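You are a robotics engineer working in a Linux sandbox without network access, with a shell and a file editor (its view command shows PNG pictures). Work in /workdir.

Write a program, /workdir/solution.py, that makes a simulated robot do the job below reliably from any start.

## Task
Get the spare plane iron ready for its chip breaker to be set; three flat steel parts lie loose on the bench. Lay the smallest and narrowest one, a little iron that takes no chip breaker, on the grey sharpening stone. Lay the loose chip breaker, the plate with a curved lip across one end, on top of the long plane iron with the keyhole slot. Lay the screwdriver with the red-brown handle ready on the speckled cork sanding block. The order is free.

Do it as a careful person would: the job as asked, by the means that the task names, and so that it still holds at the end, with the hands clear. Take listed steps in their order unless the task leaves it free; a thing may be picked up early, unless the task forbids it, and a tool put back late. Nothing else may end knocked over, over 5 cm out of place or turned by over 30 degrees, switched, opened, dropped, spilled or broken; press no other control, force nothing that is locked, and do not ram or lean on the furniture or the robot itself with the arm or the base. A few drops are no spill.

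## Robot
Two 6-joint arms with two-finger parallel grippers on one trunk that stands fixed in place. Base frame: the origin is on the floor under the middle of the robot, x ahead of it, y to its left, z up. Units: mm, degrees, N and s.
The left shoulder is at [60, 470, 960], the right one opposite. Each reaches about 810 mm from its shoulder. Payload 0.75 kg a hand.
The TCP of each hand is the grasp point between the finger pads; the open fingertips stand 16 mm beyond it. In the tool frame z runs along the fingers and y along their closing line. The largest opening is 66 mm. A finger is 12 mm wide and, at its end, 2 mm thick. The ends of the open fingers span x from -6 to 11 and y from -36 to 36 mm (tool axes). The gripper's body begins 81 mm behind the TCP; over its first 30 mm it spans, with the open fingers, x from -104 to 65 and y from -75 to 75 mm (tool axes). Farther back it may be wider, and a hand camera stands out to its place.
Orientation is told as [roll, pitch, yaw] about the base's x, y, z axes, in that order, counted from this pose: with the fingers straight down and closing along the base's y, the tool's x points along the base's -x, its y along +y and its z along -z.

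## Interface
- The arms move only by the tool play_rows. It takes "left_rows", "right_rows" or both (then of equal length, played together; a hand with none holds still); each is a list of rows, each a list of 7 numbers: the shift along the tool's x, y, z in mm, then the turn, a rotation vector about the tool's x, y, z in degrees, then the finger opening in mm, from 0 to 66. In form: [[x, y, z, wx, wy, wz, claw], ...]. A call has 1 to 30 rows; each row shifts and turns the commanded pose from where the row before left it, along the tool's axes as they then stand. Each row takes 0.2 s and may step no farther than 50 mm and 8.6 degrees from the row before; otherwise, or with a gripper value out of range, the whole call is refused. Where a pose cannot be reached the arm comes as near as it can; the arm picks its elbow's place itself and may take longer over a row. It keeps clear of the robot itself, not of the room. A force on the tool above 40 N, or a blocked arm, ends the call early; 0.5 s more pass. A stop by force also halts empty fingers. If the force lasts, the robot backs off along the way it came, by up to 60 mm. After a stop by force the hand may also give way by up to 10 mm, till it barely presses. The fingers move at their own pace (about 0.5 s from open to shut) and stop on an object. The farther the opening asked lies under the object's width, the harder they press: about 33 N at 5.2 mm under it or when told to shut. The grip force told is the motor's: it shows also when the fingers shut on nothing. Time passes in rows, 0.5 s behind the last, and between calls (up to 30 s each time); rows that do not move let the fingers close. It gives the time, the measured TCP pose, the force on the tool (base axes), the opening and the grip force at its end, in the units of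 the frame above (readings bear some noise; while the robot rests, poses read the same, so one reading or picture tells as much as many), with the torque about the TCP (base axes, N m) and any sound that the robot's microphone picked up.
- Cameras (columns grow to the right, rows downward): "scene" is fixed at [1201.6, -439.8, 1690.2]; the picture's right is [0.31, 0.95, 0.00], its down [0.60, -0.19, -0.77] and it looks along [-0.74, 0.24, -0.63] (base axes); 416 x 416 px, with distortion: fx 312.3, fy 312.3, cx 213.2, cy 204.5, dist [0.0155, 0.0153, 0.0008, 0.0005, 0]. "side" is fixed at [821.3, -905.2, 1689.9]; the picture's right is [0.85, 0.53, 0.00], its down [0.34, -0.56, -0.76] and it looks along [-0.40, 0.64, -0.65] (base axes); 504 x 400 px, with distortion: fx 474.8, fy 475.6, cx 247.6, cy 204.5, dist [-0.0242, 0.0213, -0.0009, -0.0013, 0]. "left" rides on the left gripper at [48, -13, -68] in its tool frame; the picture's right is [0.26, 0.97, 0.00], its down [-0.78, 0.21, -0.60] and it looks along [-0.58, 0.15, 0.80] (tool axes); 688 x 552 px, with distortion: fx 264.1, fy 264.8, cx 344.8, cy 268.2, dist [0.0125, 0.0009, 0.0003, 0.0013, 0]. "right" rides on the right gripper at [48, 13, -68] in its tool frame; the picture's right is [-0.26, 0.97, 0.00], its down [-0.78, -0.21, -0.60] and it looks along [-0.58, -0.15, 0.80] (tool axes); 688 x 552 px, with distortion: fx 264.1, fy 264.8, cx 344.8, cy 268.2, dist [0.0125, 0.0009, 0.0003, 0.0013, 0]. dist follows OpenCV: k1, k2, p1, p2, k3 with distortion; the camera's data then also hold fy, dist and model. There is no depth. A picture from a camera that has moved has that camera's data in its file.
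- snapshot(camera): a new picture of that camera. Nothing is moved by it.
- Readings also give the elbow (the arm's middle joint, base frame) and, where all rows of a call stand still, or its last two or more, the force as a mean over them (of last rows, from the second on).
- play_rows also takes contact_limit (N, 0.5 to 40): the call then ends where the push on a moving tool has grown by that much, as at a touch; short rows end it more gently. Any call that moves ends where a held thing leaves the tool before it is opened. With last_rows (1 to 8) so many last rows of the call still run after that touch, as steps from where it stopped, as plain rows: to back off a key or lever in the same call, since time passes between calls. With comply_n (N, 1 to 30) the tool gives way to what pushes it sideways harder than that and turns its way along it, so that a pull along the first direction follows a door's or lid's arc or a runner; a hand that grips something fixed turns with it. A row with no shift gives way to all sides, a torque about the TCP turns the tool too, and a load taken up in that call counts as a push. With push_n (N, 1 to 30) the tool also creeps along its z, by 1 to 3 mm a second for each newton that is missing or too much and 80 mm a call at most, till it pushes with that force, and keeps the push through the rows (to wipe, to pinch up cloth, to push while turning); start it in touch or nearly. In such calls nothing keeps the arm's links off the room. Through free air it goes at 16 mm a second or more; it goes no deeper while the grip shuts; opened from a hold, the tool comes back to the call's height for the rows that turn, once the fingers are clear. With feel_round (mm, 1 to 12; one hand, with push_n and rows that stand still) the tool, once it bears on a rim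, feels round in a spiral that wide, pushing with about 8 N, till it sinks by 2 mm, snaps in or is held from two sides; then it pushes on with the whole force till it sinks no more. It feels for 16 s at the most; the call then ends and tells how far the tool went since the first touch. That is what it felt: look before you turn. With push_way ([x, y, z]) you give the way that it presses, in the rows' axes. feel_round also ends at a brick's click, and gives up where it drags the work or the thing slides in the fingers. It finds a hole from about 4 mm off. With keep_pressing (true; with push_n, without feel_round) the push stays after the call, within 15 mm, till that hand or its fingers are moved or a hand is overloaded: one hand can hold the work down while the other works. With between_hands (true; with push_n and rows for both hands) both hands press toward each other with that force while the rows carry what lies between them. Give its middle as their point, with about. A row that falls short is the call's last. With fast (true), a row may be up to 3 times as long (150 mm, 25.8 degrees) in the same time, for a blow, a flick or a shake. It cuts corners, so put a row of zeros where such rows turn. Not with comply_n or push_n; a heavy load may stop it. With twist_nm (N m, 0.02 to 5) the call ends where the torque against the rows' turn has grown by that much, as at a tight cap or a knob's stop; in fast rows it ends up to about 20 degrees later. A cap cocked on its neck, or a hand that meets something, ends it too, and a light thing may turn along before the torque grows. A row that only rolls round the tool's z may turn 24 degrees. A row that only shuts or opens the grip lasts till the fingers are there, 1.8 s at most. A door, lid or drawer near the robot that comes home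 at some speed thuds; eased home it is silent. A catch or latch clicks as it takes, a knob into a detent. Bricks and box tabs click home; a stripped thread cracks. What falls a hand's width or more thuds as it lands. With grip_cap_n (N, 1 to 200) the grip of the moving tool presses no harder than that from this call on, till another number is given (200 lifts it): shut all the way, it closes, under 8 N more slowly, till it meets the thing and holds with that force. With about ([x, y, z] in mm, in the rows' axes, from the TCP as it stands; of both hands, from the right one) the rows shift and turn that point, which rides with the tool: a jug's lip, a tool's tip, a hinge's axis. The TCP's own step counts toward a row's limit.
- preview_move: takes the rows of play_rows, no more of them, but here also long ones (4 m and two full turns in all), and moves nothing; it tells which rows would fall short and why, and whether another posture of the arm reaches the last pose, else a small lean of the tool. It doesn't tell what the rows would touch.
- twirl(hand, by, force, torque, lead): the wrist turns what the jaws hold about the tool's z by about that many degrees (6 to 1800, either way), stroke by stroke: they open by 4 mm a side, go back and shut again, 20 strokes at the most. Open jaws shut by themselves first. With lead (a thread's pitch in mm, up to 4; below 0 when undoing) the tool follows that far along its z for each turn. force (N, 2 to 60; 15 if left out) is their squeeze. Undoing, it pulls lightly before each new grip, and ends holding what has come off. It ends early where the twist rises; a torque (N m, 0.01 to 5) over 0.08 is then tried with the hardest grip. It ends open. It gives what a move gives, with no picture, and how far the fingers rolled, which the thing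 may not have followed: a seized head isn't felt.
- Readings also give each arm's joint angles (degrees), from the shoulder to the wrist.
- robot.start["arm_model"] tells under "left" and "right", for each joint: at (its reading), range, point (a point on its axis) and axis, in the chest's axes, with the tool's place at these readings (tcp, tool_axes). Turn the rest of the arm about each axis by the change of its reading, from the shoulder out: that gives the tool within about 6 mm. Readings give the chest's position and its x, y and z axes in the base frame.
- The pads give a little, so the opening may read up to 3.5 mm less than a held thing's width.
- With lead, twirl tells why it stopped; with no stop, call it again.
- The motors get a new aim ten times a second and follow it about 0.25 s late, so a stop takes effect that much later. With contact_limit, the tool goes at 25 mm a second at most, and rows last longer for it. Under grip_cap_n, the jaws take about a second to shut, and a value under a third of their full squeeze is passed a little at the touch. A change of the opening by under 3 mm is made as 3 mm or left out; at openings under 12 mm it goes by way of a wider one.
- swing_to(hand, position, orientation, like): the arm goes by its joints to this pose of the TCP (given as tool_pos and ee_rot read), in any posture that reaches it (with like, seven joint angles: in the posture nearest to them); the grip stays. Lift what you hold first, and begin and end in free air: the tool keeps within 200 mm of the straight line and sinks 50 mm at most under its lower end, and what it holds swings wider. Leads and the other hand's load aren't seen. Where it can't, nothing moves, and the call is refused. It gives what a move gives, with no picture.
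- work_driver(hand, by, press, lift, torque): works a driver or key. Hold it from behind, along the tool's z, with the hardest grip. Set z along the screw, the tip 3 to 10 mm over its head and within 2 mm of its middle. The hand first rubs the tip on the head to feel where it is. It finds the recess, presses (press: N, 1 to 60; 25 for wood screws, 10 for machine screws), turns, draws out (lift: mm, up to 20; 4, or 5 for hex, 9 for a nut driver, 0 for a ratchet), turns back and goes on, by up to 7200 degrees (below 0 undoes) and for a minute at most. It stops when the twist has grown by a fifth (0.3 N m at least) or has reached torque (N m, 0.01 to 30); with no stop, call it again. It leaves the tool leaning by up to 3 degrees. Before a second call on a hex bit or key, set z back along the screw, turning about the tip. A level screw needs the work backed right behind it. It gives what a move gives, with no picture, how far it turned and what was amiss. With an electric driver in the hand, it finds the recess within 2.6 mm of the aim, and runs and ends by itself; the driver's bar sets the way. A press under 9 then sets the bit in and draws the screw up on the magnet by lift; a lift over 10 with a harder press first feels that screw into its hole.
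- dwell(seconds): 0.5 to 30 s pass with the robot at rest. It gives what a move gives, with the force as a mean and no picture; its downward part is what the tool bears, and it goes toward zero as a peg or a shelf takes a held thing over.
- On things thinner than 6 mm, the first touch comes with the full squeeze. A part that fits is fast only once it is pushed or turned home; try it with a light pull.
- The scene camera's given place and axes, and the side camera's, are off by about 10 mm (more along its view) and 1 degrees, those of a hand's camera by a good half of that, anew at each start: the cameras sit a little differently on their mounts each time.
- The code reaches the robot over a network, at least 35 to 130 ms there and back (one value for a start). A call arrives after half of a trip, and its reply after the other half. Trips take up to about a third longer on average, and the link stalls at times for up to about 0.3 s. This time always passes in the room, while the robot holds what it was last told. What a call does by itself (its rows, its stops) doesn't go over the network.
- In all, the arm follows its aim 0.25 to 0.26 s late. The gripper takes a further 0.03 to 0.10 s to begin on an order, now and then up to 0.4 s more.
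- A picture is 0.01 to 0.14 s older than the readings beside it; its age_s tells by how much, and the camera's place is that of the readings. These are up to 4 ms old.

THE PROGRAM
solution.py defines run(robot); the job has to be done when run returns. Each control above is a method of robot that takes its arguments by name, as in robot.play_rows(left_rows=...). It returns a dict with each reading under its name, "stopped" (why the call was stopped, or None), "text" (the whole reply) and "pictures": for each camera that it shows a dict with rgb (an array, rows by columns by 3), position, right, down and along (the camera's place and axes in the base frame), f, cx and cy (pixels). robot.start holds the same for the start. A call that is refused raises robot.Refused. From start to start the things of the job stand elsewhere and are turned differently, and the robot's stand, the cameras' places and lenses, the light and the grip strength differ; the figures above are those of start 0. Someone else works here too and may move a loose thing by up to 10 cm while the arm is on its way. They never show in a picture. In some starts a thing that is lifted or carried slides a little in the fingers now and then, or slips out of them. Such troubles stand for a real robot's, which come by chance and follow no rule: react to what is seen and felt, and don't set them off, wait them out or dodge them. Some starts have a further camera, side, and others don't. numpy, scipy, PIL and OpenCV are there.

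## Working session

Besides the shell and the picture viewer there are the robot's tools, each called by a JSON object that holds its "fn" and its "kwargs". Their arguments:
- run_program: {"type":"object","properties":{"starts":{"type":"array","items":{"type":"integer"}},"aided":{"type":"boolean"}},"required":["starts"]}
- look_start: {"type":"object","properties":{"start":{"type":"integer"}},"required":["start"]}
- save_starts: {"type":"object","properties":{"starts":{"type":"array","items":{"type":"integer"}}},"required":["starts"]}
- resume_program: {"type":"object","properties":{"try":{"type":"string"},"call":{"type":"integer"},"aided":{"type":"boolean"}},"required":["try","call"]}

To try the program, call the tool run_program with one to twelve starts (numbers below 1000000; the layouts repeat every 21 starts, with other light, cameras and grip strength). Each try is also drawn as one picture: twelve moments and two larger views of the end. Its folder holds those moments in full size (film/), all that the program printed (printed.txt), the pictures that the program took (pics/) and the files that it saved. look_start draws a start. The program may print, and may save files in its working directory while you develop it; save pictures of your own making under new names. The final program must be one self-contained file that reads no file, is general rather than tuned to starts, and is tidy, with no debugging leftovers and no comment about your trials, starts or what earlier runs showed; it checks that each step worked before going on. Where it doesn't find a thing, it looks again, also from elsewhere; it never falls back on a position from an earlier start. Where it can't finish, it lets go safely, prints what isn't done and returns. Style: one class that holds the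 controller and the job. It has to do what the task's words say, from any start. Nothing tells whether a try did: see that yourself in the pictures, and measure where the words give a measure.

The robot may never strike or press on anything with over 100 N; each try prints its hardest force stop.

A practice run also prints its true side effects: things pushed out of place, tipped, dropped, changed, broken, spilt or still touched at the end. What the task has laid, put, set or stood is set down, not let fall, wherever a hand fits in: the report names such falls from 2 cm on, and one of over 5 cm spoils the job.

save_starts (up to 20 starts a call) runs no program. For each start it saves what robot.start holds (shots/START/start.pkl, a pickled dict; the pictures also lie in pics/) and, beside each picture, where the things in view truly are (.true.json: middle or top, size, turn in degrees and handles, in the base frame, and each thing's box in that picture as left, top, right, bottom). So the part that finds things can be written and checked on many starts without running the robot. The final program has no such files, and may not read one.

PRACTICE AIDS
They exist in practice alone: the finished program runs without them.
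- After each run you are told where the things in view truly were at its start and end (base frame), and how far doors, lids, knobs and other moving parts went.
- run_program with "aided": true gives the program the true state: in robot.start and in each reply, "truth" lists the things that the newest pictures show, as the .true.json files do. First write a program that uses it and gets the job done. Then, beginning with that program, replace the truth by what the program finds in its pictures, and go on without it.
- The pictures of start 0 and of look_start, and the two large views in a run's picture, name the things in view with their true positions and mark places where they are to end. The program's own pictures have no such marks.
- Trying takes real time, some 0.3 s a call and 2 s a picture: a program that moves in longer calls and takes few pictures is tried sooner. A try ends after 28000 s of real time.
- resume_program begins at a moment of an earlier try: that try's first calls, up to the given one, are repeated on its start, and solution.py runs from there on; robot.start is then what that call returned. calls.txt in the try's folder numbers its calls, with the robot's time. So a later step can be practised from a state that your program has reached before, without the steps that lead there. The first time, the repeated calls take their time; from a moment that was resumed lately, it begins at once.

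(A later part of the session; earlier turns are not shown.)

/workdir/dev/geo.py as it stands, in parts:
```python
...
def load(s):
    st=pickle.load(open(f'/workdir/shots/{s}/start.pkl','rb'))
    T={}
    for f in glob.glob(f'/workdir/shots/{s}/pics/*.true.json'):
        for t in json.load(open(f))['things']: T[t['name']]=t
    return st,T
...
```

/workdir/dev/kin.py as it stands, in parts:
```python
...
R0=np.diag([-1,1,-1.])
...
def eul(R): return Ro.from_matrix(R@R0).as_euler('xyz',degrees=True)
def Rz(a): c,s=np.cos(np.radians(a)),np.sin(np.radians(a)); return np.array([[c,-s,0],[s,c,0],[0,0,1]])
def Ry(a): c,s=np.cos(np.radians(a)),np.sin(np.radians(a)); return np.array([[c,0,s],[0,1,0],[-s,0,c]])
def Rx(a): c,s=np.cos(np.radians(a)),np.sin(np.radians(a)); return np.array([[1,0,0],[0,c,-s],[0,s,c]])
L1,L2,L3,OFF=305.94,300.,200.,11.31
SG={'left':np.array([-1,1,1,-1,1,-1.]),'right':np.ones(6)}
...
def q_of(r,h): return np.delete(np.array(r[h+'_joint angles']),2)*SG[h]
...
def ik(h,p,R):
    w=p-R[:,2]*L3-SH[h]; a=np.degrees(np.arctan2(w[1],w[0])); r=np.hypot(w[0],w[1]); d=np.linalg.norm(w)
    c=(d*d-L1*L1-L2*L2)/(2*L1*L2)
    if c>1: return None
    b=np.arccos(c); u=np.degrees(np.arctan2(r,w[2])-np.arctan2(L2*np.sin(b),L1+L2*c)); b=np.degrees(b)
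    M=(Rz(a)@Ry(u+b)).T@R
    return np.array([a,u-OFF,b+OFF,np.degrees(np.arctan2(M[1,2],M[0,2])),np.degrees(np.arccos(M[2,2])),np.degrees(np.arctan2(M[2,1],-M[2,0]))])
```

```bash
cd /workdir; sed -i 's/L1,L2,L3,OFF=305.94,300.,200.,11.31/L1,L2,L3,OFF=305.85,300.,199.74,11.227/' dev/kin.py; sed -e 's/ q \[[^]]*\]//' -e 's/ None \[\]//' runs/004_start1/printed.txt | head -112 | cut -c1-170
```

```text
[44.56 43.44 40.55  0.16 76.01 -0.45]
swing t 1.6 dp [ -3.5  -1.9 -10.2] cmd-q [-0.09 -0.25 -1.14 -0.03 -0.21 -0.46] F [-20.8, -19.6, -5.4] [-0.23, 0.32, -0.02]
still t 2.5 dp [ -3.   -1.4 -10.4] cmd-q [-0.12 -0.38 -0.96  0.04 -0.16 -0.4 ] F [-18.8, -16.9, -5.0] [-0.26, 0.34, -0.05]
dwell t 5.1 dp [ -2.2  -1.1 -10. ] cmd-q [-0.08 -0.56 -0.58  0.03 -0.26 -0.37] F [-15.0, -14.2, -1.7] [-0.23, 0.28, -0.01]
j0 0.5 t 6.0 dp [ 0.7  -2.61 -9.6 ] cmd-q [ 0.22 -0.56 -0.57 -0.    0.03 -0.26] F [-18.8, -19.5, -6.5] [0.15, -0.2, 0.0]
j0 1 t 6.8 dp [ 1.32 -3.2  -9.6 ] cmd-q [ 0.32 -0.56 -0.57 -0.07  0.03 -0.06] F [-10.2, -11.2, -3.6] [-0.02, -0.18, -0.04]
j0 1.5 t 7.5 dp [ 0.89 -2.04 -9.5 ] cmd-q [ 0.22 -0.75 -0.2  -0.1  -0.15  0.05] F [2.6, 2.5, 4.0] [-0.34, 0.21, -0.03]
j0 2 t 8.3 dp [ 0.38 -1.96 -9.8 ] cmd-q [ 0.18 -0.62 -0.49 -0.09  0.01  0.  ] F [1.9, 1.0, 3.2] [-0.14, 0.11, 0.03]
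j0 2.5 t 9.1 dp [  1.01  -3.24 -12.1 ] cmd-q [ 0.3  -0.74 -0.65 -0.09 -0.01  0.03] F [9.2, 9.2, 6.1] [-0.3, 0.31, 0.02]
j0 3 t 9.9 dp [ -0.04  -2.78 -16.2 ] cmd-q [ 0.17 -0.73 -1.41  0.02  0.54 -0.03] F [-9.6, -11.8, -4.9] [0.29, -0.13, 0.02]
j0 2.5 t 10.7 dp [ -2.79  -0.64 -16.1 ] cmd-q [-0.13 -0.63 -1.58 -0.08  0.61  0.29] F [-9.9, -9.9, -4.9] [0.34, -0.17, -0.02]
j0 2 t 11.5 dp [ -2.52  -1.06 -15.9 ] cmd-q [-0.07 -0.71 -1.37 -0.1   0.38  0.06] F [-15.3, -15.4, -6.6] [0.01, -0.17, -0.06]
j0 1.5 t 12.3 dp [ -1.91  -0.34 -12.7 ] cmd-q [-0.07 -0.64 -0.98 -0.1   0.31  0.05] F [7.5, 9.4, 5.2] [-0.23, 0.36, 0.05]
j0 1 t 13.1 dp [ -2.68   0.   -17.  ] cmd-q [-0.14 -0.79 -1.45 -0.11  0.64  0.09] F [12.5, 13.8, 6.1] [-0.23, 0.37, -0.01]
j0 0.5 t 13.9 dp [ -2.9   -0.31 -17.2 ] cmd-q [-0.14 -0.76 -1.52 -0.11  0.58  0.09] F [11.0, 11.5, 4.1] [0.0, 0.09, -0.04]
j0 0 t 14.7 dp [ -3.3  -1.2 -17.5] cmd-q [-0.1  -0.67 -1.71 -0.12  0.48  0.13] F [-14.1, -12.7, -7.0] [0.34, -0.22, -0.01]
j0 -0.5 t 15.5 dp [ -2.86  -0.85 -18.4 ] cmd-q [-0.11 -0.72 -1.81 -0.05  0.73  0.2 ] F [-1.3, -2.2, -0.7] [0.03, 0.17, -0.02]
j0 -1 t 16.4 dp [ -2.29  -0.17 -11.  ] cmd-q [-0.12 -0.87 -0.18 -0.05 -0.45  0.18] F [-6.5, -5.8, 0.1] [-0.14, 0.27, 0.03]
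j0 -1.5 t 17.2 dp [ -3.08   1.04 -15.1 ] cmd-q [-0.26 -0.84 -1.03 -0.04  0.36  0.15] F [12.1, 11.4, 6.5] [-0.24, 0.35, -0.01]
j0 -2 t 18.0 dp [ -3.14   0.98 -15.9 ] cmd-q [-0.27 -0.77 -1.29 -0.    0.57  0.04] F [11.8, 11.7, 5.0] [-0.18, 0.26, -0.04]
j0 -2.5 t 18.8 dp [ -2.97   0.56 -15.8 ] cmd-q [-0.22 -0.71 -1.39 -0.02  0.6   0.09] F [-9.8, -9.0, -3.3] [0.19, -0.15, -0.01]
j0 -3 t 19.7 dp [ -3.16   0.97 -15.8 ] cmd-q [-0.26 -0.75 -1.32 -0.    0.57  0.04] F [-11.0, -8.5, -2.9] [0.21, -0.18, 0.03]
j0 -2 t 20.5 dp [ -0.94  -1.42 -15.9 ] cmd-q [ 0.01 -0.77 -1.3   0.07  0.57 -0.19] F [4.5, 4.0, 1.7] [0.01, 0.12, 0.04]
j0 -1 t 21.3 dp [ -0.39  -1.97 -16.2 ] cmd-q [ 0.08 -0.77 -1.36  0.08  0.63 -0.22] F [5.0, 4.3, 3.1] [-0.04, 0.13, 0.06]
j0 0 t 22.2 dp [ -0.6  -1.8 -15.6] cmd-q [ 0.05 -0.76 -1.25  0.09  0.52 -0.25] F [-3.2, -3.3, 0.3] [-0.01, 0.11, 0.03]
j1 0.5 t 23.1 dp [-0.61 -1.41 -9.62] cmd-q [ 0.06 -0.44 -0.82 -0.01  0.26  0.06] F [-11.6, -12.6, -2.8] [-0.01, -0.13, -0.05]
j1 1 t 24.0 dp [-1.08 -0.98 -6.14] cmd-q [-0.05 -0.04 -0.98  0.13  0.42 -0.07] F [-4.3, -5.6, 1.4] [0.26, -0.13, 0.01]
j1 1.5 t 24.8 dp [-1.52 -1.22 -7.15] cmd-q [-0.06 -0.1  -1.01  0.14  0.32 -0.09] F [-9.3, -9.6, -0.8] [0.22, -0.17, 0.02]
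j1 2 t 25.7 dp [-1.23 -1.13 -4.77] cmd-q [-0.05  0.35 -1.5   0.14  0.85 -0.07] F [4.5, 3.6, 6.9] [-0.26, 0.32, 0.05]
j1 2.5 t 26.5 dp [-1.8  -1.6  -6.58] cmd-q [-0.06  0.14 -1.38  0.14  0.54 -0.08] F [-3.4, -2.5, 2.9] [-0.11, 0.15, 0.06]
j1 3 t 27.5 dp [ -1.84  -1.44 -10.4 ] cmd-q [-0.04 -0.62 -0.58  0.04 -0.1  -0.04] F [-2.9, -3.5, 2.1] [-0.25, 0.19, -0.01]
j1 2.5 t 28.3 dp [ -1.5   -0.8  -14.38] cmd-q [-0.06 -1.18 -0.24  0.05 -0.18 -0.06] F [-19.4, -19.2, -5.2] [0.34, -0.21, 0.0]
j1 2 t 29.1 dp [ -1.23  -0.73 -22.17] cmd-q [-0.05 -1.63 -0.81  0.04  0.44 -0.04] F [16.8, 16.7, 4.5] [-0.35, 0.21, -0.02]
j1 1.5 t 29.9 dp [ -2.32  -1.52 -31.65] cmd-q [-0.03 -2.1  -1.58 -0.06  0.78 -0.  ] F [23.2, 22.5, 2.8] [-0.21, 0.24, -0.02]
j1 1 t 30.7 dp [ -2.38  -1.48 -32.14] cmd-q [-0.04 -2.49 -0.87 -0.06  0.06 -0.01] F [-5.7, -5.5, -8.1] [0.3, -0.27, 0.0]
j1 0.5 t 31.5 dp [ -1.61  -0.91 -34.12] cmd-q [-0.02 -2.72 -0.82 -0.07  0.24  0.  ] F [18.2, 19.1, 1.4] [-0.12, 0.0, 0.01]
j1 0 t 32.3 dp [ -1.4  -0.8 -33.7] cmd-q [-0.02 -2.82 -0.52 -0.07 -0.06  0.01] F [5.7, 5.4, -4.0] [-0.01, -0.02, 0.01]
j1 -0.5 t 33.0 dp [ -1.06  -0.46 -35.88] cmd-q [-0.02 -3.23 -0.12 -0.07 -0.35  0.01] F [8.2, 8.3, -3.3] [-0.14, -0.01, -0.05]
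j1 -1 t 33.8 dp [ -0.18  -0.09 -32.16] cmd-q [ 0.02 -2.77 -0.38 -0.09  0.05  0.05] F [24.7, 25.0, 4.5] [-0.21, 0.31, 0.0]
j1 -1.5 t 34.6 dp [ -0.58   0.02 -33.23] cmd-q [-0.01 -2.68 -0.73 -0.09  0.21  0.02] F [24.0, 23.8, 4.8] [-0.28, 0.21, -0.04]
j1 -2 t 35.5 dp [ -0.53  -0.25 -33.31] cmd-q [ 0.   -2.9  -0.28 -0.06 -0.32 -0.08] F [-4.3, -3.6, -8.2] [0.16, -0.33, 0.01]
j1 -2.5 t 36.3 dp [  0.04   0.32 -34.78] cmd-q [ 0.   -3.04 -0.29 -0.06 -0.16 -0.08] F [13.0, 13.6, -0.9] [-0.02, -0.04, -0.02]
j1 -3 t 37.0 dp [  0.35   0.63 -35.74] cmd-q [ 0.   -3.18 -0.2  -0.06 -0.22 -0.08] F [5.1, 5.4, -5.1] [0.22, -0.25, 0.01]
j1 -2 t 37.9 dp [  0.37   0.65 -24.41] cmd-q [ 0.   -2.14 -0.23 -0.07  0.07 -0.08] F [17.8, 17.8, 5.8] [-0.3, 0.31, 0.02]
j1 -1 t 38.7 dp [ -0.08   0.31 -14.16] cmd-q [-0.04 -1.15 -0.31  0.05  0.16 -0.15] F [10.8, 9.0, 6.0] [-0.17, 0.35, 0.06]
j1 0 t 39.5 dp [-0.5 -0.5 -6.8] cmd-q [-0.   -0.25 -0.7   0.    0.36  0.  ] F [-6.0, -6.8, 1.2] [0.12, 0.07, 0.01]
j2 0.5 t 40.3 dp [-0.82 -0.83 -9.41] cmd-q [-0.04 -0.78 -0.1   0.13 -0.31 -0.06] F [-21.5, -20.6, -8.3] [0.22, -0.24, 0.01]
j2 1 t 41.1 dp [ -0.11  -0.14 -10.42] cmd-q [-0.04 -0.89 -0.15  0.13  0.04 -0.06] F [-8.5, -8.4, -1.9] [0.08, -0.21, 0.0]
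j2 1.5 t 41.9 dp [ -1.29  -0.14 -10.95] cmd-q [-0.03 -0.96 -0.06 -0.15 -0.28 -0.08] F [-17.1, -17.1, -4.9] [0.18, -0.29, -0.01]
j2 2 t 42.8 dp [ -0.05  -0.41 -10.3 ] cmd-q [-0.02 -0.88 -0.15  0.13  0.03 -0.04] F [9.0, 7.4, 5.5] [-0.04, 0.18, 0.05]
j2 2.5 t 43.6 dp [-0.09  0.34 -9.75] cmd-q [-0.04 -0.96  0.08  0.04 -0.02 -0.04] F [8.4, 7.4, 4.3] [0.05, -0.23, 0.0]
j2 3 t 44.4 dp [ -0.2   -0.2  -10.82] cmd-q [-0.01 -0.92 -0.18  0.03  0.1  -0.01] F [3.1, 2.5, 3.3] [0.24, -0.11, 0.01]
j2 2.5 t 45.2 dp [ -1.59  -1.16 -12.85] cmd-q [-0.08 -1.01 -0.3   0.16 -0.29 -0.1 ] F [-15.6, -17.5, -4.4] [-0.04, 0.15, 0.06]
j2 2 t 46.0 dp [ -1.55  -0.71 -14.  ] cmd-q [-0.11 -0.96 -0.61  0.16  0.07 -0.13] F [-3.9, -3.3, -0.4] [-0.12, -0.03, 0.0]
j2 1.5 t 46.9 dp [ -1.49  -0.74 -10.55] cmd-q [-0.1  -0.89 -0.1   0.15 -0.41 -0.12] F [-3.3, -4.2, 1.0] [-0.19, 0.21, 0.04]
j2 1 t 47.8 dp [ -1.61  -0.74 -11.72] cmd-q [-0.11 -0.93 -0.22  0.15 -0.35 -0.13] F [-19.7, -19.7, -7.0] [0.27, -0.17, 0.03]
j2 0.5 t 48.6 dp [ -1.52  -0.63 -12.61] cmd-q [-0.11 -1.06 -0.11  0.15 -0.42 -0.13] F [-3.7, -4.2, 0.1] [-0.06, 0.19, -0.01]
j2 0 t 49.3 dp [ -1.7  -0.1 -15.7] cmd-q [-0.12 -0.91 -1.    0.05  0.41 -0.12] F [6.7, 7.5, 4.2] [-0.32, 0.22, 0.01]
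j2 -0.5 t 50.1 dp [ -1.56  -0.35 -10.41] cmd-q [-0.1  -0.9  -0.03  0.08 -0.47 -0.21] F [-19.6, -20.1, -6.7] [0.19, -0.16, -0.03]
j2 -1 t 50.9 dp [ -1.71  -0.48 -11.02] cmd-q [-0.1  -0.91 -0.1   0.07 -0.49 -0.21] F [-16.4, -15.4, -4.6] [0.1, 0.06, 0.02]
j2 -1.5 t 51.7 dp [ -1.23   0.01 -10.15] cmd-q [-0.1  -1.06  0.34  0.07 -0.68 -0.21] F [-2.3, -1.7, 3.4] [-0.19, 0.25, 0.0]
j2 -2 t 52.5 dp [ -0.83   0.52 -10.89] cmd-q [-0.11 -0.99  0.02  0.07 -0.23 -0.22] F [-21.3, -22.5, -8.1] [0.34, -0.21, 0.06]
j2 -2.5 t 53.3 dp [ -1.32  -0.05 -13.65] cmd-q [-0.1  -1.08 -0.24  0.07 -0.28 -0.21] F [-10.6, -9.4, -3.0] [0.0, 0.14, 0.0]
j2 -3 t 54.1 dp [ -1.28  -1.   -16.51] cmd-q [-0.05 -1.05 -0.76  0.11 -0.08 -0.08] F [-9.2, -9.0, -2.8] [-0.11, 0.32, 0.0]
j2 -2 t 54.9 dp [ -0.53  -0.58 -18.09] cmd-q [-0.03 -1.12 -1.    0.11  0.42 -0.06] F [13.6, 14.4, 7.4] [-0.33, 0.18, -0.04]
j2 -1 t 55.8 dp [ -0.51   0.02 -16.62] cmd-q [-0.08 -1.16 -0.7   0.13  0.36 -0.1 ] F [7.6, 7.2, 3.0] [-0.09, -0.03, -0.01]
j2 0 t 56.6 dp [ -0.3   0.8 -12.4] cmd-q [-0.1  -1.24  0.18  0.07 -0.13 -0.2 ] F [9.2, 9.4, 5.0] [0.02, -0.18, -0.01]
j3 0.5 t 57.4 dp [ -0.21  -0.21 -13.61] cmd-q [-0.05 -1.09 -0.31  0.15  0.1  -0.05] F [11.8, 11.2, 5.7] [-0.12, -0.06, 0.02]
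j3 1 t 58.2 dp [ -0.12  -0.31 -13.54] cmd-q [-0.05 -1.22 -0.04  0.2  -0.15 -0.14] F [-2.7, -2.0, 0.6] [0.08, -0.28, 0.0]
j3 1.5 t 59.0 dp [ -0.53  -1.01 -13.08] cmd-q [-0.06 -1.2   0.06  0.29 -0.46 -0.05] F [-17.9, -17.7, -7.9] [0.22, -0.37, 0.03]
j3 2 t 59.8 dp [ -1.34  -0.02 -12.94] cmd-q [-0.06 -1.25  0.18 -0.07 -0.53 -0.05] F [-18.3, -18.1, -7.4] [0.19, -0.35, 0.0]
j3 2.5 t 60.6 dp [ -0.35  -0.32 -14.11] cmd-q [-0.08 -1.14 -0.29  0.26  0.03 -0.1 ] F [10.4, 10.7, 5.8] [-0.37, 0.2, 0.0]
j3 3 t 61.4 dp [ -0.75  -1.32 -14.39] cmd-q [-0.05 -1.14 -0.28  0.27 -0.28 -0.06] F [-13.9, -12.9, -5.7] [0.22, -0.33, 0.02]
j3 2.5 t 62.2 dp [ -1.95  -0.02 -14.11] cmd-q [-0.05 -1.04 -0.44 -0.23 -0.12 -0.06] F [-14.3, -13.6, -4.8] [0.25, -0.2, -0.03]
j3 2 t 63.0 dp [ -2.54   0.08 -13.94] cmd-q [-0.06 -1.18 -0.12 -0.34 -0.51 -0.08] F [-15.0, -14.2, -7.3] [0.38, -0.18, -0.01]
j3 1.5 t 63.8 dp [ -1.63   0.29 -13.18] cmd-q [-0.04 -1.24  0.11 -0.27 -0.47 -0.1 ] F [1.9, 1.9, 1.4] [-0.19, 0.35, -0.02]
j3 1 t 64.6 dp [ -2.02   0.59 -13.04] cmd-q [-0.05 -1.22  0.1  -0.38 -0.48 -0.1 ] F [-7.7, -8.1, -3.6] [0.27, -0.15, 0.03]
j3 0.5 t 65.4 dp [ -2.01   0.89 -11.01] cmd-q [-0.06 -1.24  0.51 -0.4  -0.77 -0.14] F [-20.2, -18.2, -7.4] [0.34, -0.16, -0.02]
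j3 0 t 66.2 dp [ -1.2   1.  -12.2] cmd-q [-0.04 -1.32  0.4  -0.32 -0.48 -0.15] F [10.0, 9.8, 6.0] [-0.16, 0.37, -0.02]
j3 -0.5 t 67.0 dp [ -1.39   1.21 -11.8 ] cmd-q [-0.03 -1.2   0.24 -0.45 -0.34 -0.13] F [-20.7, -19.3, -8.5] [0.32, -0.21, -0.04]
j3 -1 t 67.9 dp [ -1.07   0.91 -12.12] cmd-q [-0.04 -1.19  0.16 -0.29 -0.26 -0.11] F [8.5, 10.0, 7.1] [-0.2, 0.39, -0.02]
j3 -1.5 t 68.7 dp [ -1.36   0.92 -13.25] cmd-q [-0.02 -1.21 -0.01 -0.42 -0.18 -0.08] F [0.4, 1.0, 1.5] [0.05, 0.18, -0.02]
j3 -2 t 69.5 dp [ -1.14   0.73 -13.5 ] cmd-q [-0.02 -1.2  -0.07 -0.33 -0.12 -0.13] F [2.4, 3.1, 3.0] [-0.03, 0.24, 0.01]
j3 -2.5 t 70.3 dp [ -1.23   0.64 -13.46] cmd-q [-0.01 -1.14 -0.16 -0.35 -0.07 -0.15] F [-7.0, -7.4, -2.5] [0.24, -0.03, -0.03]
j3 -3 t 71.1 dp [ -1.01   0.96 -11.84] cmd-q [-0.01 -1.2   0.23 -0.37 -0.31 -0.16] F [-19.4, -18.7, -6.9] [0.38, -0.2, 0.02]
j3 -2 t 71.9 dp [  0.26  -0.27 -11.8 ] cmd-q [-0.01 -1.23  0.28  0.15 -0.33 -0.14] F [8.0, 7.1, 5.6] [-0.31, 0.14, -0.02]
j3 -1 t 72.8 dp [  0.43  -0.79 -14.62] cmd-q [-0.01 -1.19 -0.31  0.29  0.11 -0.13] F [12.7, 12.6, 5.9] [-0.33, 0.22, 0.01]
j3 0 t 73.5 dp [  0.4  -1.5 -15.4] cmd-q [-0.01 -1.24 -0.32  0.43 -0.04 -0.11] F [-11.4, -10.7, -4.2] [0.18, -0.29, 0.01]
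j4 0.5 t 74.4 dp [  0.27  -0.55 -10.21] cmd-q [ 0.01 -1.24  0.61  0.15 -0.67 -0.12] F [-21.4, -19.3, -7.2] [0.19, -0.3, -0.04]
j4 1 t 75.4 dp [  0.25  -0.89 -12.93] cmd-q [ 0.03 -1.32  0.26  0.14 -0.44 -0.1 ] F [-14.3, -13.1, -5.6] [0.15, -0.31, 0.02]
j4 1.5 t 76.2 dp [  0.52  -0.53 -12.17] cmd-q [ 0.02 -1.26  0.24  0.15 -0.29 -0.1 ] F [-19.6, -17.9, -7.0] [0.22, -0.3, -0.02]
j4 2 t 77.0 dp [  0.61  -0.27 -15.23] cmd-q [ 0.01 -1.39 -0.09  0.16  0.07 -0.12] F [12.2, 11.9, 6.4] [-0.32, 0.23, 0.01]
j4 2.5 t 77.8 dp [  0.49  -0.31 -14.5 ] cmd-q [ 0.   -1.37  0.02  0.16 -0.05 -0.12] F [-16.2, -15.8, -7.1] [0.18, -0.3, 0.0]
j4 3 t 78.5 dp [  1.18   0.46 -14.18] cmd-q [-0.01 -1.38  0.04  0.16  0.24 -0.13] F [8.3, 6.7, 3.4] [0.07, -0.19, 0.0]
j4 2.5 t 79.3 dp [ 0.09 -1.01 -8.6 ] cmd-q [ 0.02 -1.28  0.98  0.15 -1.1  -0.1 ] F [-21.0, -20.6, -7.8] [0.2, -0.29, 0.02]
j4 2 t 80.1 dp [-0.29 -0.37 -9.73] cmd-q [ 0.02 -1.3   0.81 -0.05 -0.91 -0.06] F [-1.4, -1.2, 2.6] [-0.37, 0.24, -0.01]
j4 1.5 t 80.9 dp [ -1.18  -1.23 -10.17] cmd-q [ 0.02 -1.33  0.87 -0.05 -1.34 -0.06] F [-13.8, -15.0, -3.5] [-0.22, 0.32, 0.03]
j4 1 t 81.7 dp [ -0.65  -1.29 -10.03] cmd-q [-0.01 -1.33  0.88  0.16 -1.25 -0.13] F [-12.2, -11.6, -2.0] [-0.09, 0.25, -0.01]
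j4 0.5 t 82.5 dp [  0.27  -0.05 -11.31] cmd-q [ 0.01 -1.34  0.58  0.04 -0.54 -0.1 ] F [9.1, 9.6, 6.5] [-0.32, 0.22, 0.03]
j4 0 t 83.3 dp [ -0.7  -1.  -12. ] cmd-q [ 0.01 -1.31  0.49  0.04 -0.88 -0.1 ] F [-0.8, -1.1, 1.7] [-0.24, 0.38, 0.02]
j4 -0.5 t 84.1 dp [ -0.67  -0.65 -15.  ] cmd-q [ 0.02 -1.32 -0.07 -0.07 -0.31 -0.05] F [2.0, 2.4, 1.9] [-0.29, 0.1, -0.03]
j4 -1 t 85.2 dp [ -0.63  -1.09 -17.52] cmd-q [ 0.02 -1.38 -0.37  0.03 -0.14 -0.08] F [11.9, 12.1, 5.3] [-0.35, 0.2, -0.01]
j4 -1.5 t 86.0 dp [ -1.69  -1.93 -17.95] cmd-q [ 0.04 -1.37 -0.38 -0.08 -0.55 -0.03] F [-4.3, -4.0, -1.5] [-0.37, 0.22, -0.05]
j4 -2 t 86.8 dp [ -1.45  -1.37 -17.8 ] cmd-q [ 0.02 -1.33 -0.47 -0.08 -0.31 -0.05] F [1.1, 1.1, 0.8] [-0.24, 0.25, 0.03]
j4 -2.5 t 87.6 dp [ -1.2   -1.5  -22.26] cmd-q [ 0.05 -1.36 -1.22 -0.09  0.38 -0.02] F [17.4, 16.8, 5.1] [-0.29, 0.33, 0.0]
j4 -3 t 88.4 dp [ -2.25  -2.53 -22.84] cmd-q [ 0.05 -1.3  -1.35 -0.09  0.04 -0.01] F [-7.7, -8.6, -3.4] [-0.26, 0.3, 0.03]
j4 -2 t 89.2 dp [ -0.65  -1.37 -18.7 ] cmd-q [ 0.04 -1.39 -0.55  0.02 -0.06 -0.05] F [-14.5, -15.0, -7.9] [0.27, -0.23, 0.03]
j4 -1 t 90.0 dp [  0.57   0.01 -17.72] cmd-q [ 0.03 -1.35 -0.58  0.03  0.53 -0.07] F [-0.6, 0.0, -2.1] [0.14, -0.27, 0.02]
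j4 0 t 90.9 dp [ -0.2  -0.1 -17.5] cmd-q [ 0.01 -1.39 -0.44 -0.06  0.23 -0.06] F [-1.6, -2.8, -1.8] [0.14, -0.31, -0.01]
j5 0.5 t 91.7 dp [ -0.2  -0.1 -17.5] cmd-q [ 0.01 -1.39 -0.44 -0.06  0.23  0.44] F [3.4, 2.7, 1.3] [0.02, -0.19, 0.0]
j5 1 t 92.5 dp [ -0.5  -0.8 -17.9] cmd-q [ 0.02 -1.37 -0.52 -0.01  0.09  0.18] F [-1.9, -0.8, -1.5] [-0.01, -0.17, 0.03]
j5 1.5 t 93.3 dp [ -0.6  -0.6 -17.8] cmd-q [ 0.04 -1.39 -0.45 -0.13  0.05  0.44] F [-5.5, -4.2, -3.1] [0.13, -0.33, 0.02]
```

```bash
cd /workdir; python3 - <<'E' | head -70
import sys,pickle; sys.path.insert(0,'dev')
from kin import *
np.set_printoptions(precision=2,suppress=True,linewidth=200)
L=pickle.load(open('runs/004_start1/log.pkl','rb'))
import importlib
src=open('runs/004_start1/solution.py').read(); old={}; exec(src,old)
for tag,qc,r in L[:25]+L[108:128]:
    p,R=old['fk']('right',qc); qc=ik('right',p,R)
    print(tag,qc-q_of(r,'right'),q_of(r,'right'),r['right_tool_pos'],r['right_ee_rot'],r['right_ft_force'], r['left_tool_pos'],r['left_ft_force'])
E
```

```text
swing [-0.14 -0.42 -0.79  0.06 -0.49 -0.45] [44.7 44.  41.2  0.1 76.5  0. ] [495.5, -38.9, 969.8] [0.2, -18.4, 44.6] [-20.8, -19.6, -5.4] [310.6, 171.2, 1057.3] [-0.2, 0.8, -0.4]
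still [-0.14 -0.52 -0.79  0.06 -0.29 -0.35] [44.7 44.1 41.2  0.1 76.3 -0.1] [496.0, -38.4, 969.6] [0.1, -18.5, 44.7] [-18.8, -16.9, -5.0] [310.6, 171.1, 1057.3] [0.2, 0.4, -0.7]
dwell [-0.04 -0.52 -0.59  0.06 -0.29 -0.35] [44.6 44.1 41.   0.1 76.3 -0.1] [496.8, -38.1, 970.0] [0.1, -18.6, 44.7] [-15.0, -14.2, -1.7] [310.5, 171.1, 1057.3] [-0.1, -0.2, -0.1]
j0 0.5 [ 0.26 -0.62 -0.59  0.06  0.01 -0.25] [44.8 44.2 41.   0.1 76.  -0.2] [495.9, -35.8, 970.4] [0.1, -18.9, 45.0] [-18.8, -19.5, -6.5] [310.5, 171.1, 1057.3] [-0.7, -0.1, -0.9]
j0 1 [ 0.36 -0.72 -0.29 -0.04 -0.19  0.05] [45.2 44.3 40.7  0.2 76.2 -0.5] [492.7, -32.6, 970.4] [0.1, -18.9, 45.6] [-10.2, -11.2, -3.6] [310.5, 171.1, 1057.3] [0.5, 1.0, -0.8]
j0 1.5 [ 0.26 -0.72 -0.29 -0.14 -0.19  0.15] [45.8 44.3 40.7  0.3 76.2 -0.6] [488.4, -27.7, 970.5] [0.1, -18.9, 46.3] [2.6, 2.5, 4.0] [310.5, 171.0, 1057.3] [0.4, 0.9, -0.4]
j0 2 [ 0.16 -0.72 -0.29 -0.14 -0.19  0.05] [46.4 44.3 40.7  0.3 76.2 -0.5] [484.0, -23.9, 970.2] [0.1, -18.9, 46.8] [1.9, 1.0, 3.2] [310.5, 171.0, 1057.3] [0.2, 0.7, 0.0]
j0 2.5 [ 0.26 -0.72 -0.69 -0.14  0.01  0.05] [46.8 44.3 41.1  0.3 76.  -0.5] [480.7, -21.5, 967.9] [0.1, -18.6, 47.2] [9.2, 9.2, 6.1] [310.5, 171.0, 1057.3] [-0.6, -0.2, -0.3]
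j0 3 [ 0.16 -0.72 -1.39 -0.04  0.51 -0.05] [47.4 44.3 41.8  0.2 75.5 -0.4] [475.7, -17.4, 963.8] [0.0, -18.4, 47.8] [-9.6, -11.8, -4.9] [310.5, 171.0, 1057.3] [-0.7, 0.3, -0.3]
j0 2.5 [-0.14 -0.72 -1.39 -0.04  0.41  0.25] [47.2 44.3 41.8  0.2 75.6 -0.7] [476.9, -18.9, 963.9] [0.0, -18.4, 47.9] [-9.9, -9.9, -4.9] [310.5, 171.0, 1057.3] [0.3, 1.1, -0.2]
j0 2 [-0.04 -0.72 -1.29 -0.04  0.31  0.05] [46.6 44.3 41.7  0.2 75.7 -0.5] [481.1, -23.0, 964.1] [0.1, -18.3, 47.1] [-15.3, -15.4, -6.6] [310.5, 171.0, 1057.3] [-0.8, 1.2, -0.3]
j0 1.5 [-0.04 -0.72 -0.69 -0.14  0.11  0.05] [46.1 44.3 41.1  0.3 75.9 -0.5] [485.6, -26.0, 967.3] [0.1, -18.7, 46.6] [7.5, 9.4, 5.2] [310.4, 171.0, 1057.3] [-0.7, 0.1, -0.3]
j0 1 [-0.14 -0.82 -1.49 -0.14  0.61  0.15] [45.7 44.4 41.9  0.3 75.4 -0.6] [488.7, -29.4, 963.0] [0.1, -18.4, 46.2] [12.5, 13.8, 6.1] [310.4, 171.0, 1057.3] [0.6, 0.7, -0.3]
j0 0.5 [-0.14 -0.82 -1.49 -0.04  0.51  0.15] [45.2 44.4 41.9  0.2 75.5 -0.6] [492.3, -33.5, 962.8] [0.1, -18.3, 45.7] [11.0, 11.5, 4.1] [310.4, 171.0, 1057.3] [0.4, 0.3, -0.9]
j0 0 [-0.04 -0.82 -1.49 -0.14  0.31  0.15] [44.6 44.4 41.9  0.3 75.7 -0.6] [495.7, -38.2, 962.5] [0.1, -18.1, 45.2] [-14.1, -12.7, -7.0] [310.4, 171.0, 1057.3] [0.1, 0.4, 0.9]
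j0 -0.5 [-0.14 -0.82 -1.69  0.06  0.51  0.15] [44.2 44.4 42.1  0.1 75.5 -0.6] [499.9, -41.7, 961.6] [0.0, -18.2, 44.8] [-1.3, -2.2, -0.7] [310.4, 171.0, 1057.3] [0.3, 0.4, -0.7]
j0 -1 [-0.14 -0.82 -0.39  0.06 -0.39  0.15] [43.7 44.4 40.8  0.1 76.4 -0.6] [504.2, -44.9, 969.0] [0.0, -18.5, 44.3] [-6.5, -5.8, 0.1] [310.4, 171.0, 1057.3] [-0.3, 0.7, 1.3]
j0 -1.5 [-0.24 -0.82 -1.09  0.06  0.41  0.15] [43.3 44.4 41.5  0.1 75.6 -0.6] [507.1, -47.6, 964.9] [0.0, -18.5, 43.9] [12.1, 11.4, 6.5] [310.4, 171.0, 1057.3] [-0.2, 0.3, 0.0]
j0 -2 [-0.24 -0.82 -1.19  0.06  0.41  0.05] [42.8 44.4 41.6  0.1 75.6 -0.5] [510.7, -51.6, 964.1] [0.0, -18.5, 43.3] [11.8, 11.7, 5.0] [310.4, 170.9, 1057.3] [0.6, 0.7, -0.7]
j0 -2.5 [-0.24 -0.82 -1.19  0.06  0.41  0.05] [42.3 44.4 41.6  0.1 75.6 -0.5] [514.5, -56.0, 964.2] [0.0, -18.5, 42.8] [-9.8, -9.0, -3.3] [310.4, 170.9, 1057.3] [-0.2, 0.6, -0.2]
j0 -3 [-0.24 -0.82 -1.09  0.06  0.41  0.05] [41.8 44.4 41.5  0.1 75.6 -0.5] [517.9, -59.6, 964.2] [0.0, -18.5, 42.3] [-11.0, -8.5, -2.9] [310.4, 170.9, 1057.3] [-0.1, 0.4, -0.3]
j0 -2 [ 0.06 -0.82 -1.19  0.06  0.41 -0.15] [42.5 44.4 41.6  0.1 75.6 -0.3] [512.9, -54.0, 964.1] [0.0, -18.5, 42.8] [4.5, 4.0, 1.7] [310.4, 170.9, 1057.3] [0.2, 0.0, -0.6]
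j0 -1 [ 0.06 -0.82 -1.19  0.06  0.41 -0.15] [43.5 44.4 41.6  0.1 75.6 -0.3] [506.1, -46.7, 963.8] [0.0, -18.5, 43.7] [5.0, 4.3, 3.1] [310.4, 170.9, 1057.3] [0.0, -0.3, -0.1]
j0 0 [ 0.06 -0.82 -1.19  0.06  0.41 -0.15] [44.5 44.4 41.6  0.1 75.6 -0.3] [498.4, -38.8, 964.4] [0.0, -18.5, 44.7] [-3.2, -3.3, 0.3] [310.4, 170.9, 1057.3] [0.0, 0.4, -0.1]
j1 0.5 [ 0.06 -0.52 -0.79 -0.04  0.21  0.05] [44.5 44.6 41.2  0.2 75.8 -0.5] [498.5, -38.3, 965.0] [0.0, -18.5, 45.0] [-11.6, -12.6, -2.8] [310.4, 170.9, 1057.3] [0.3, 0.1, 0.2]
j5 0.5 [ 0.06 -1.32 -0.49 -0.04  0.21  0.45] [44.5 44.9 40.9  0.2 75.8 -0.4] [498.8, -37.1, 962.5] [0.1, -18.4, 44.9] [3.4, 2.7, 1.3] [310.4, 170.9, 1057.2] [0.0, 0.3, 0.1]
j5 1 [ 0.06 -1.32 -0.49 -0.04  0.01  0.25] [44.5 44.9 40.9  0.2 76.   0.3] [498.5, -37.8, 962.1] [0.3, -18.2, 44.1] [-1.9, -0.8, -1.5] [310.4, 170.9, 1057.2] [0.7, -0.1, 1.3]
j5 1.5 [ 0.06 -1.32 -0.49 -0.14  0.01  0.45] [44.5 44.9 40.9  0.3 76.   0.6] [498.4, -37.6, 962.2] [0.5, -18.2, 43.8] [-5.5, -4.2, -3.1] [310.4, 170.9, 1057.2] [-0.2, -0.4, -0.2]
j5 2 [ 0.06 -1.32 -0.49 -0.14  0.01  0.65] [44.5 44.9 40.9  0.3 76.   0.9] [498.3, -37.5, 962.3] [0.6, -18.2, 43.4] [-4.3, -4.9, -3.7] [310.4, 170.9, 1057.2] [1.2, 0.3, 0.2]
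j5 2.5 [ 0.06 -1.32 -0.49 -0.24  0.01  0.25] [44.5 44.9 40.9  0.4 76.   1.8] [498.2, -37.4, 962.4] [1.0, -18.2, 42.5] [3.8, 4.0, 0.7] [310.4, 170.9, 1057.2] [-0.4, -0.7, 0.1]
j5 3 [ 0.06 -1.32 -0.49 -0.14 -0.09  0.45] [44.5 44.9 40.9  0.3 76.1  2.1] [498.0, -37.7, 962.4] [1.0, -18.1, 42.2] [-12.1, -12.3, -6.9] [310.4, 170.9, 1057.2] [-0.3, 0.3, 0.7]
j5 2.5 [ 0.06 -1.32 -0.19 -0.04 -0.19  0.05] [44.5 44.9 40.6  0.2 76.2  2. ] [498.5, -37.9, 964.0] [0.9, -18.3, 42.3] [9.1, 8.6, 3.6] [310.4, 170.9, 1057.2] [-0.1, -0.7, 0.2]
j5 2 [ 0.06 -1.32 -0.19 -0.04 -0.19 -0.15] [44.5 44.9 40.6  0.2 76.2  1.7] [498.5, -37.8, 963.9] [0.8, -18.3, 42.6] [-8.2, -7.4, -4.2] [310.4, 170.9, 1057.2] [0.7, 0.9, 0.2]
j5 1.5 [ 0.06 -1.32 -0.19 -0.04 -0.19 -0.25] [44.5 44.9 40.6  0.2 76.2  1.3] [498.5, -37.8, 964.0] [0.6, -18.3, 43.1] [-8.5, -7.4, -4.0] [310.4, 170.9, 1057.2] [0.5, -0.3, 0.1]
j5 1 [ 0.06 -1.32  0.11 -0.04 -0.49 -0.05] [44.5 44.9 40.3  0.2 76.5  0.6] [498.5, -37.7, 965.7] [0.4, -18.3, 43.8] [-17.3, -17.4, -7.2] [310.4, 170.9, 1057.2] [1.1, 0.8, 0.6]
j5 0.5 [ 0.06 -1.32  0.31 -0.04 -0.59  0.05] [44.5 44.9 40.1  0.2 76.6  0. ] [498.5, -37.7, 966.7] [0.2, -18.4, 44.4] [-5.5, -4.9, -0.9] [310.4, 170.9, 1057.2] [0.1, 0.2, 0.1]
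j5 0 [ 0.06 -1.32  0.31 -0.04 -0.59 -0.15] [44.5 44.9 40.1  0.2 76.6 -0.3] [498.6, -37.7, 966.7] [0.1, -18.4, 44.7] [7.1, 7.2, 5.2] [310.4, 170.9, 1057.2] [0.5, -1.1, -0.3]
j5 -0.5 [ 0.06 -1.32  0.31 -0.04 -0.59 -0.35] [44.5 44.9 40.1  0.2 76.6 -0.6] [498.6, -37.7, 966.5] [0.0, -18.4, 45.1] [7.4, 5.6, 4.2] [310.4, 170.9, 1057.2] [-0.4, 0.2, 0.1]
j5 -1 [ 0.06 -1.32  0.21 -0.04 -0.59 -0.25] [44.5 44.9 40.2  0.2 76.6 -1.2] [498.6, -37.7, 966.5] [-0.2, -18.4, 45.7] [-15.1, -14.2, -5.9] [310.4, 170.9, 1057.2] [0.3, -0.8, 0.0]
j5 -1.5 [ 0.06 -1.42  0.11 -0.04 -0.49 -0.15] [44.5 45.  40.3  0.2 76.5 -1.8] [498.5, -37.7, 965.5] [-0.4, -18.3, 46.3] [12.0, 12.2, 5.5] [310.4, 170.9, 1057.2] [0.6, -1.0, 0.3]
j5 -2 [ 0.06 -1.32  0.11 -0.04 -0.49 -0.35] [44.5 44.9 40.3  0.2 76.5 -2.1] [498.5, -37.8, 965.3] [-0.5, -18.3, 46.6] [-0.7, -1.7, -0.5] [310.4, 170.9, 1057.2] [-0.3, -0.3, -0.4]
j5 -2.5 [ 0.06 -1.42  0.11 -0.14 -0.49  0.05] [44.5 45.  40.3  0.3 76.5 -3. ] [498.3, -37.6, 965.3] [-0.7, -18.3, 47.6] [-0.9, -0.5, 1.1] [310.4, 170.9, 1057.2] [0.2, -0.2, -0.2]
j5 -3 [ 0.06 -1.42  0.11 -0.14 -0.49  0.05] [44.5 45.  40.3  0.3 76.5 -3.5] [498.2, -37.6, 965.2] [-0.8, -18.3, 48.1] [6.8, 8.7, 3.7] [310.4, 170.9, 1057.2] [0.4, -0.5, -0.1]
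j5 -2 [ 0.06 -1.42  0.11 -0.04 -0.49  0.35] [44.5 45.  40.3  0.2 76.5 -2.8] [498.4, -37.8, 965.1] [-0.7, -18.3, 47.4] [5.8, 5.9, 3.7] [310.4, 170.9, 1057.2] [-0.6, -0.4, -0.1]
j5 -1 [ 0.06 -1.42 -0.09 -0.04 -0.29  0.55] [44.5 45.  40.5  0.2 76.3 -2. ] [498.6, -37.7, 964.0] [-0.4, -18.3, 46.5] [12.9, 13.0, 6.1] [310.4, 170.9, 1057.2] [0.0, 0.6, 0.3]
```

```bash
cd /workdir; cat > dev/exp_head.py <<'E'
import pickle, time, sys, re
np.set_printoptions(precision=2,suppress=True,linewidth=200)
class X:
    def __init__(s,robot): s.robot=robot; s.log=[]; s.cmd={}; s.h='right'; s.r=robot.start; s.claw=66
    def show(s,tag,r):
        h=s.h; s.r=r; cmd=s.cmd[h]
        q=q_of(r,h); qc=ik(h,*cmd)
        ex=[l for l in r['text'].split('\n') if not re.match(r'(left|right)_|chest|time|left joints|right joints',l)]
        print(tag,'t',r['time'],'dp',np.array(r[h+'_tool_pos'])-cmd[0],'cmd-q',None if qc is None else qc-q,'F',r[h+'_ft_force'],r[h+'_ft_torque'],r[h+'_gripper_width'],r['stopped'] or '',ex or '')
        s.log.append((tag,h,cmd,{k:v for k,v in r.items() if k!='pictures'}))
    def swing(s,p,R,tag='swing'):
        s.cmd[s.h]=(np.array(p,float),R)
        s.show(tag,s.robot.swing_to(hand=s.h,position=[float(x) for x in p],orientation=eul(R).tolist()))
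    def go(s,p,R,tag='go',claw=None,step=30,still=0,**kw):
        h=s.h; cmd=s.cmd[h]; p=np.array(p,float)
        if claw is not None: s.claw=claw
        claw=s.claw
        rv=Ro.from_matrix(cmd[1].T@R).as_rotvec()
        n=int(max(1,np.ceil(np.linalg.norm(p-cmd[0])/step),np.ceil(np.degrees(np.linalg.norm(rv))/8)))
        rows=[];Rc=cmd[1]
        for i in range(n):
            rows.append([*(Rc.T@(p-cmd[0])/n),*np.degrees(rv/n),claw]); Rc=Rc@Ro.from_rotvec(rv/n).as_matrix()
        rows+=[[0]*6+[claw]]*still
        r=s.robot.play_rows(**{h+'_rows':[[float(x) for x in a] for a in rows]},**kw)
        s.cmd[h]=(p,R); s.show(tag,r)
    def dwell(s,t=.5): s.show('dwell',s.robot.dwell(seconds=t))
    def snap(s,c=None):
        r=s.robot.snapshot(camera=c or s.h); s.log.append(('snap',c or s.h,r['pictures'][c or s.h],{k:v for k,v in s.r.items() if k!='pictures'})); s.truth=r.get('truth')
    def done(s): pickle.dump(s.log,open('log.pkl','wb'))
E
cat dev/kin.py dev/exp_head.py > solution.py; cat >> solution.py <<'E'
def run(robot):
    x=X(robot)
    for p,R in (([499,-37,980.],Rz(45)@Ry(-20)@R0),([499,-37,980.],Rz(45)@Ry(-32)@R0),([440,-130,980.],Rz(45)@R0)):
        p=np.array(p); print(ik('right',p,R))
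        x.swing(p+[0,0,30],R)
        x.go(p,R)
        for i in range(6): x.dwell()
        for i in range(4): x.go(p,R,'zero')
        for i in range(3): x.go(p,R,'zero5',still=5)
        p=p+[2,-2,0]
        x.go(p,R,'side')
        for i in range(6): x.dwell()
        for i in range(5):
            p=p+[1,-1,0]; x.go(p,R,'side5',still=5)
        for i in range(8):
            p=p+[0,0,-2]; x.go(p,R,'down5',still=5)
    x.done()
E
```

```text
(no output)
```

{"fn": "run_program", "kwargs": {"starts": [1], "aided": true}}

```text
start 1: the program ran to its end; ended at 144 s after 105 calls; force stops 0; side effects: none; picture: runs/005_start1/film.png
truly, at the start (base frame, mm): block plane iron middle [499.0, -17.0, 881.0], turned -89.0 degrees; diamond sharpening stone middle [540.0, -220.0, 893.0], turned 90.0 degrees; spare chip breaker middle [440.0, 123.0, 888.0], turned 0.0 degrees; spare iron middle [504.0, -82.0, 881.0], turned -63.0 degrees; chip breaker screwdriver middle [519.0, 298.0, 890.0], turned 109.0 degrees; sanding block middle [584.0, 78.0, 895.0], turned 167.0 degrees; spare chip breaker screw middle [440.0, 142.0, 883.0], turned to 179.9 degrees (shut 0.0, open 180.0); beeswax block middle [560.0, 400.0, 891.0], turned 70.0 degrees; smoothing plane lateral lever middle [515.0, -465.0, 985.0], turned to 0.0 degrees (shut -24.0, open 24.0)
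truly, at the end (base frame, mm): block plane iron middle [499.0, -17.0, 881.0], turned -89.0 degrees; diamond sharpening stone middle [540.0, -220.0, 893.0], turned 90.0 degrees; spare chip breaker middle [440.0, 123.0, 888.0], turned 0.0 degrees; spare iron middle [504.0, -82.0, 881.0], turned -63.0 degrees; chip breaker screwdriver middle [519.0, 298.0, 890.0], turned 109.0 degrees; sanding block middle [584.0, 78.0, 895.0], turned 167.0 degrees; spare chip breaker screw middle [440.0, 142.0, 883.0], turned to 179.9 degrees (shut 0.0, open 180.0); smoothing plane lateral lever middle [515.0, -465.0, 985.0], turned to 0.0 degrees (shut -24.0, open 24.0); smoothing plane cam lever middle [512.0, -488.0, 988.0], turned to -0.0 degrees (shut 0.0, open 95.0); smoothing plane depth wheel middle [510.0, -496.0, 914.0], turned to 60.0 degrees (shut -120.0, open 240.0); jack plane cam lever middle [613.0, -465.0, 988.0], turned to -0.0 degrees (shut 0.0, open 95.0); beeswax block middle [560.0, 400.0, 891.0], turned 70.0 degrees; smoothing plane middle [507.0, -516.0, 942.0], turned -8.0 degrees; jack plane depth wheel middle [612.0, -472.0, 915.0], turned to 60.0 degrees (shut -120.0, open 240.0); jack plane middle [610.0, -478.0, 948.0], turned -9.0 degrees; smoothing plane iron middle [508.0, -509.0, 950.0], turned -8.0 degrees
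truly, parts that move: spare chip breaker screw turns from 0 (shut) to 180 (open) degrees: 179.9 at the start, 179.9 to 179.9 on the way, 179.9 at the end; smoothing plane lateral lever turns from -24 (shut) to 24 (open) degrees: 0 at the start, 0 to 0 on the way, 0 at the end; short jack plane cam lever turns from 0 (shut) to 95 (open) degrees: -0 at the start, -0 to -0 on the way, -0 at the end; short jack plane depth wheel turns from -120 (shut) to 240 (open) degrees: 60 at the start, 60 to 60 on the way, 60 at the end; smoothing plane cam lever turns from 0 (shut) to 95 (open) degrees: -0 at the start, -0 to -0 on the way, -0 at the end; jack plane cam lever turns from 0 (shut) to 95 (open) degrees: -0 at the start, -0 to -0 on the way, -0 at the end; smoothing plane depth wheel turns from -120 (shut) to 240 (open) degrees: 60 at the start, 60 to 60 on the way, 60 at the end; jack plane depth wheel turns from -120 (shut) to 240 (open) degrees: 60 at the start, 60 to 60 on the way, 60 at the end
  0.13  0.   -0.19 -0.1 ] F [13.5, 12.8, 3.8] [-0.2, 0.33, -0.06] 66.0  
dwell t 115.6 dp [ -1.3   2.3 -17.8] cmd-q [-0.3  -2.04  0.13  0.   -0.19 -0.1 ] F [12.4, 12.4, 3.6] [-0.22, 0.28, 0.0] 66.0  
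dwell t 116.7 dp [ -1.3   2.2 -17.8] cmd-q [-0.3  -2.04  0.13  0.   -0.09 -0.1 ] F [11.5, 12.0, 2.9] [-0.18, 0.32, -0.07] 66.0  
dwell t 117.8 dp [ -1.3   2.1 -17.8] cmd-q [-0.3  -2.04  0.03  0.   -0.09 -0.1 ] F [10.1, 10.6, 3.2] [-0.16, 0.26, -0.03] 66.0  
dwell t 118.9 dp [ -1.5   1.8 -17.7] cmd-q [-0.2  -2.04  0.03  0.   -0.09 -0.1 ] F [8.3, 9.6, 2.8] [-0.13, 0.28, -0.08] 66.0  
dwell t 120.0 dp [ -1.4   1.7 -17.7] cmd-q [-0.2  -1.94  0.03  0.   -0.09 -0.1 ] F [8.7, 8.4, 2.6] [-0.17, 0.28, -0.04] 66.0  
dwell t 121.1 dp [ -1.4   1.6 -17.6] cmd-q [-0.2  -1.94  0.03  0.   -0.09 -0.1 ] F [8.2, 7.1, 2.1] [-0.14, 0.24, -0.04] 66.0  
side5 t 122.9 dp [ -1.    1.2 -17.6] cmd-q [-0.16 -1.92 -0.11  0.   -0.07 -0.06] F [11.7, 11.5, 4.2] [-0.2, 0.31, -0.07] 66.0  
side5 t 124.7 dp [ -1.3   1.4 -17.6] cmd-q [-0.21 -1.9  -0.15  0.   -0.05 -0.11] F [8.0, 8.9, 1.2] [-0.13, 0.23, -0.05] 66.0  
side5 t 126.4 dp [ -1.8   1.5 -17.5] cmd-q [-0.27 -1.77 -0.29  0.    0.06 -0.17] F [6.8, 7.3, 1.8] [-0.15, 0.25, -0.04] 66.0  
side5 t 128.2 dp [ -1.6   0.9 -17.4] cmd-q [-0.23 -1.75 -0.33  0.    0.08 -0.13] F [9.7, 9.4, 2.6] [-0.17, 0.28, -0.04] 66.0  
side5 t 130.0 dp [ -2.    1.2 -17.3] cmd-q [-0.19 -1.72 -0.38  0.    0.1  -0.19] F [6.3, 7.2, 0.9] [-0.13, 0.18, -0.02] 66.0  
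down5 t 131.8 dp [ -1.1   1.6 -15.9] cmd-q [-0.19 -1.72 -0.21  0.    0.12 -0.19] F [12.2, 10.6, 4.3] [-0.23, 0.36, -0.03] 66.0  
down5 t 133.6 dp [ -1.3   1.2 -15.9] cmd-q [-0.19 -1.71 -0.14  0.    0.05 -0.19] F [11.4, 10.8, 4.6] [-0.19, 0.32, -0.05] 66.0  
down5 t 135.4 dp [ -1.7   0.7 -16.2] cmd-q [-0.19 -1.6  -0.28  0.    0.07 -0.19] F [13.0, 11.3, 3.8] [-0.2, 0.29, -0.07] 66.0  
down5 t 137.2 dp [ -1.8   0.5 -16.1] cmd-q [-0.19 -1.58 -0.32  0.    0.   -0.09] F [6.7, 6.9, 2.3] [-0.2, 0.29, -0.04] 66.0  
down5 t 139.0 dp [ -1.3   0.4 -14.6] cmd-q [-0.19 -1.56 -0.17  0.   -0.07 -0.09] F [10.7, 10.9, 4.1] [-0.23, 0.28, -0.05] 66.0  
down5 t 140.8 dp [ -1.5   0.2 -15.1] cmd-q [-0.09 -1.54 -0.32  0.   -0.04 -0.09] F [12.8, 11.4, 4.4] [-0.25, 0.33, -0.03] 66.0  
down5 t 142.6 dp [ -1.5   0.1 -15. ] cmd-q [-0.09 -1.52 -0.38  0.   -0.   -0.09] F [11.8, 11.4, 3.7] [-0.27, 0.29, 0.01] 66.0  
down5 t 144.4 dp [ -2.3  -0.4 -15.3] cmd-q [-0.09 -1.39 -0.54  0.    0.03 -0.09] F [7.3, 6.6, 1.9] [-0.19, 0.25, -0.01] 66.0
```

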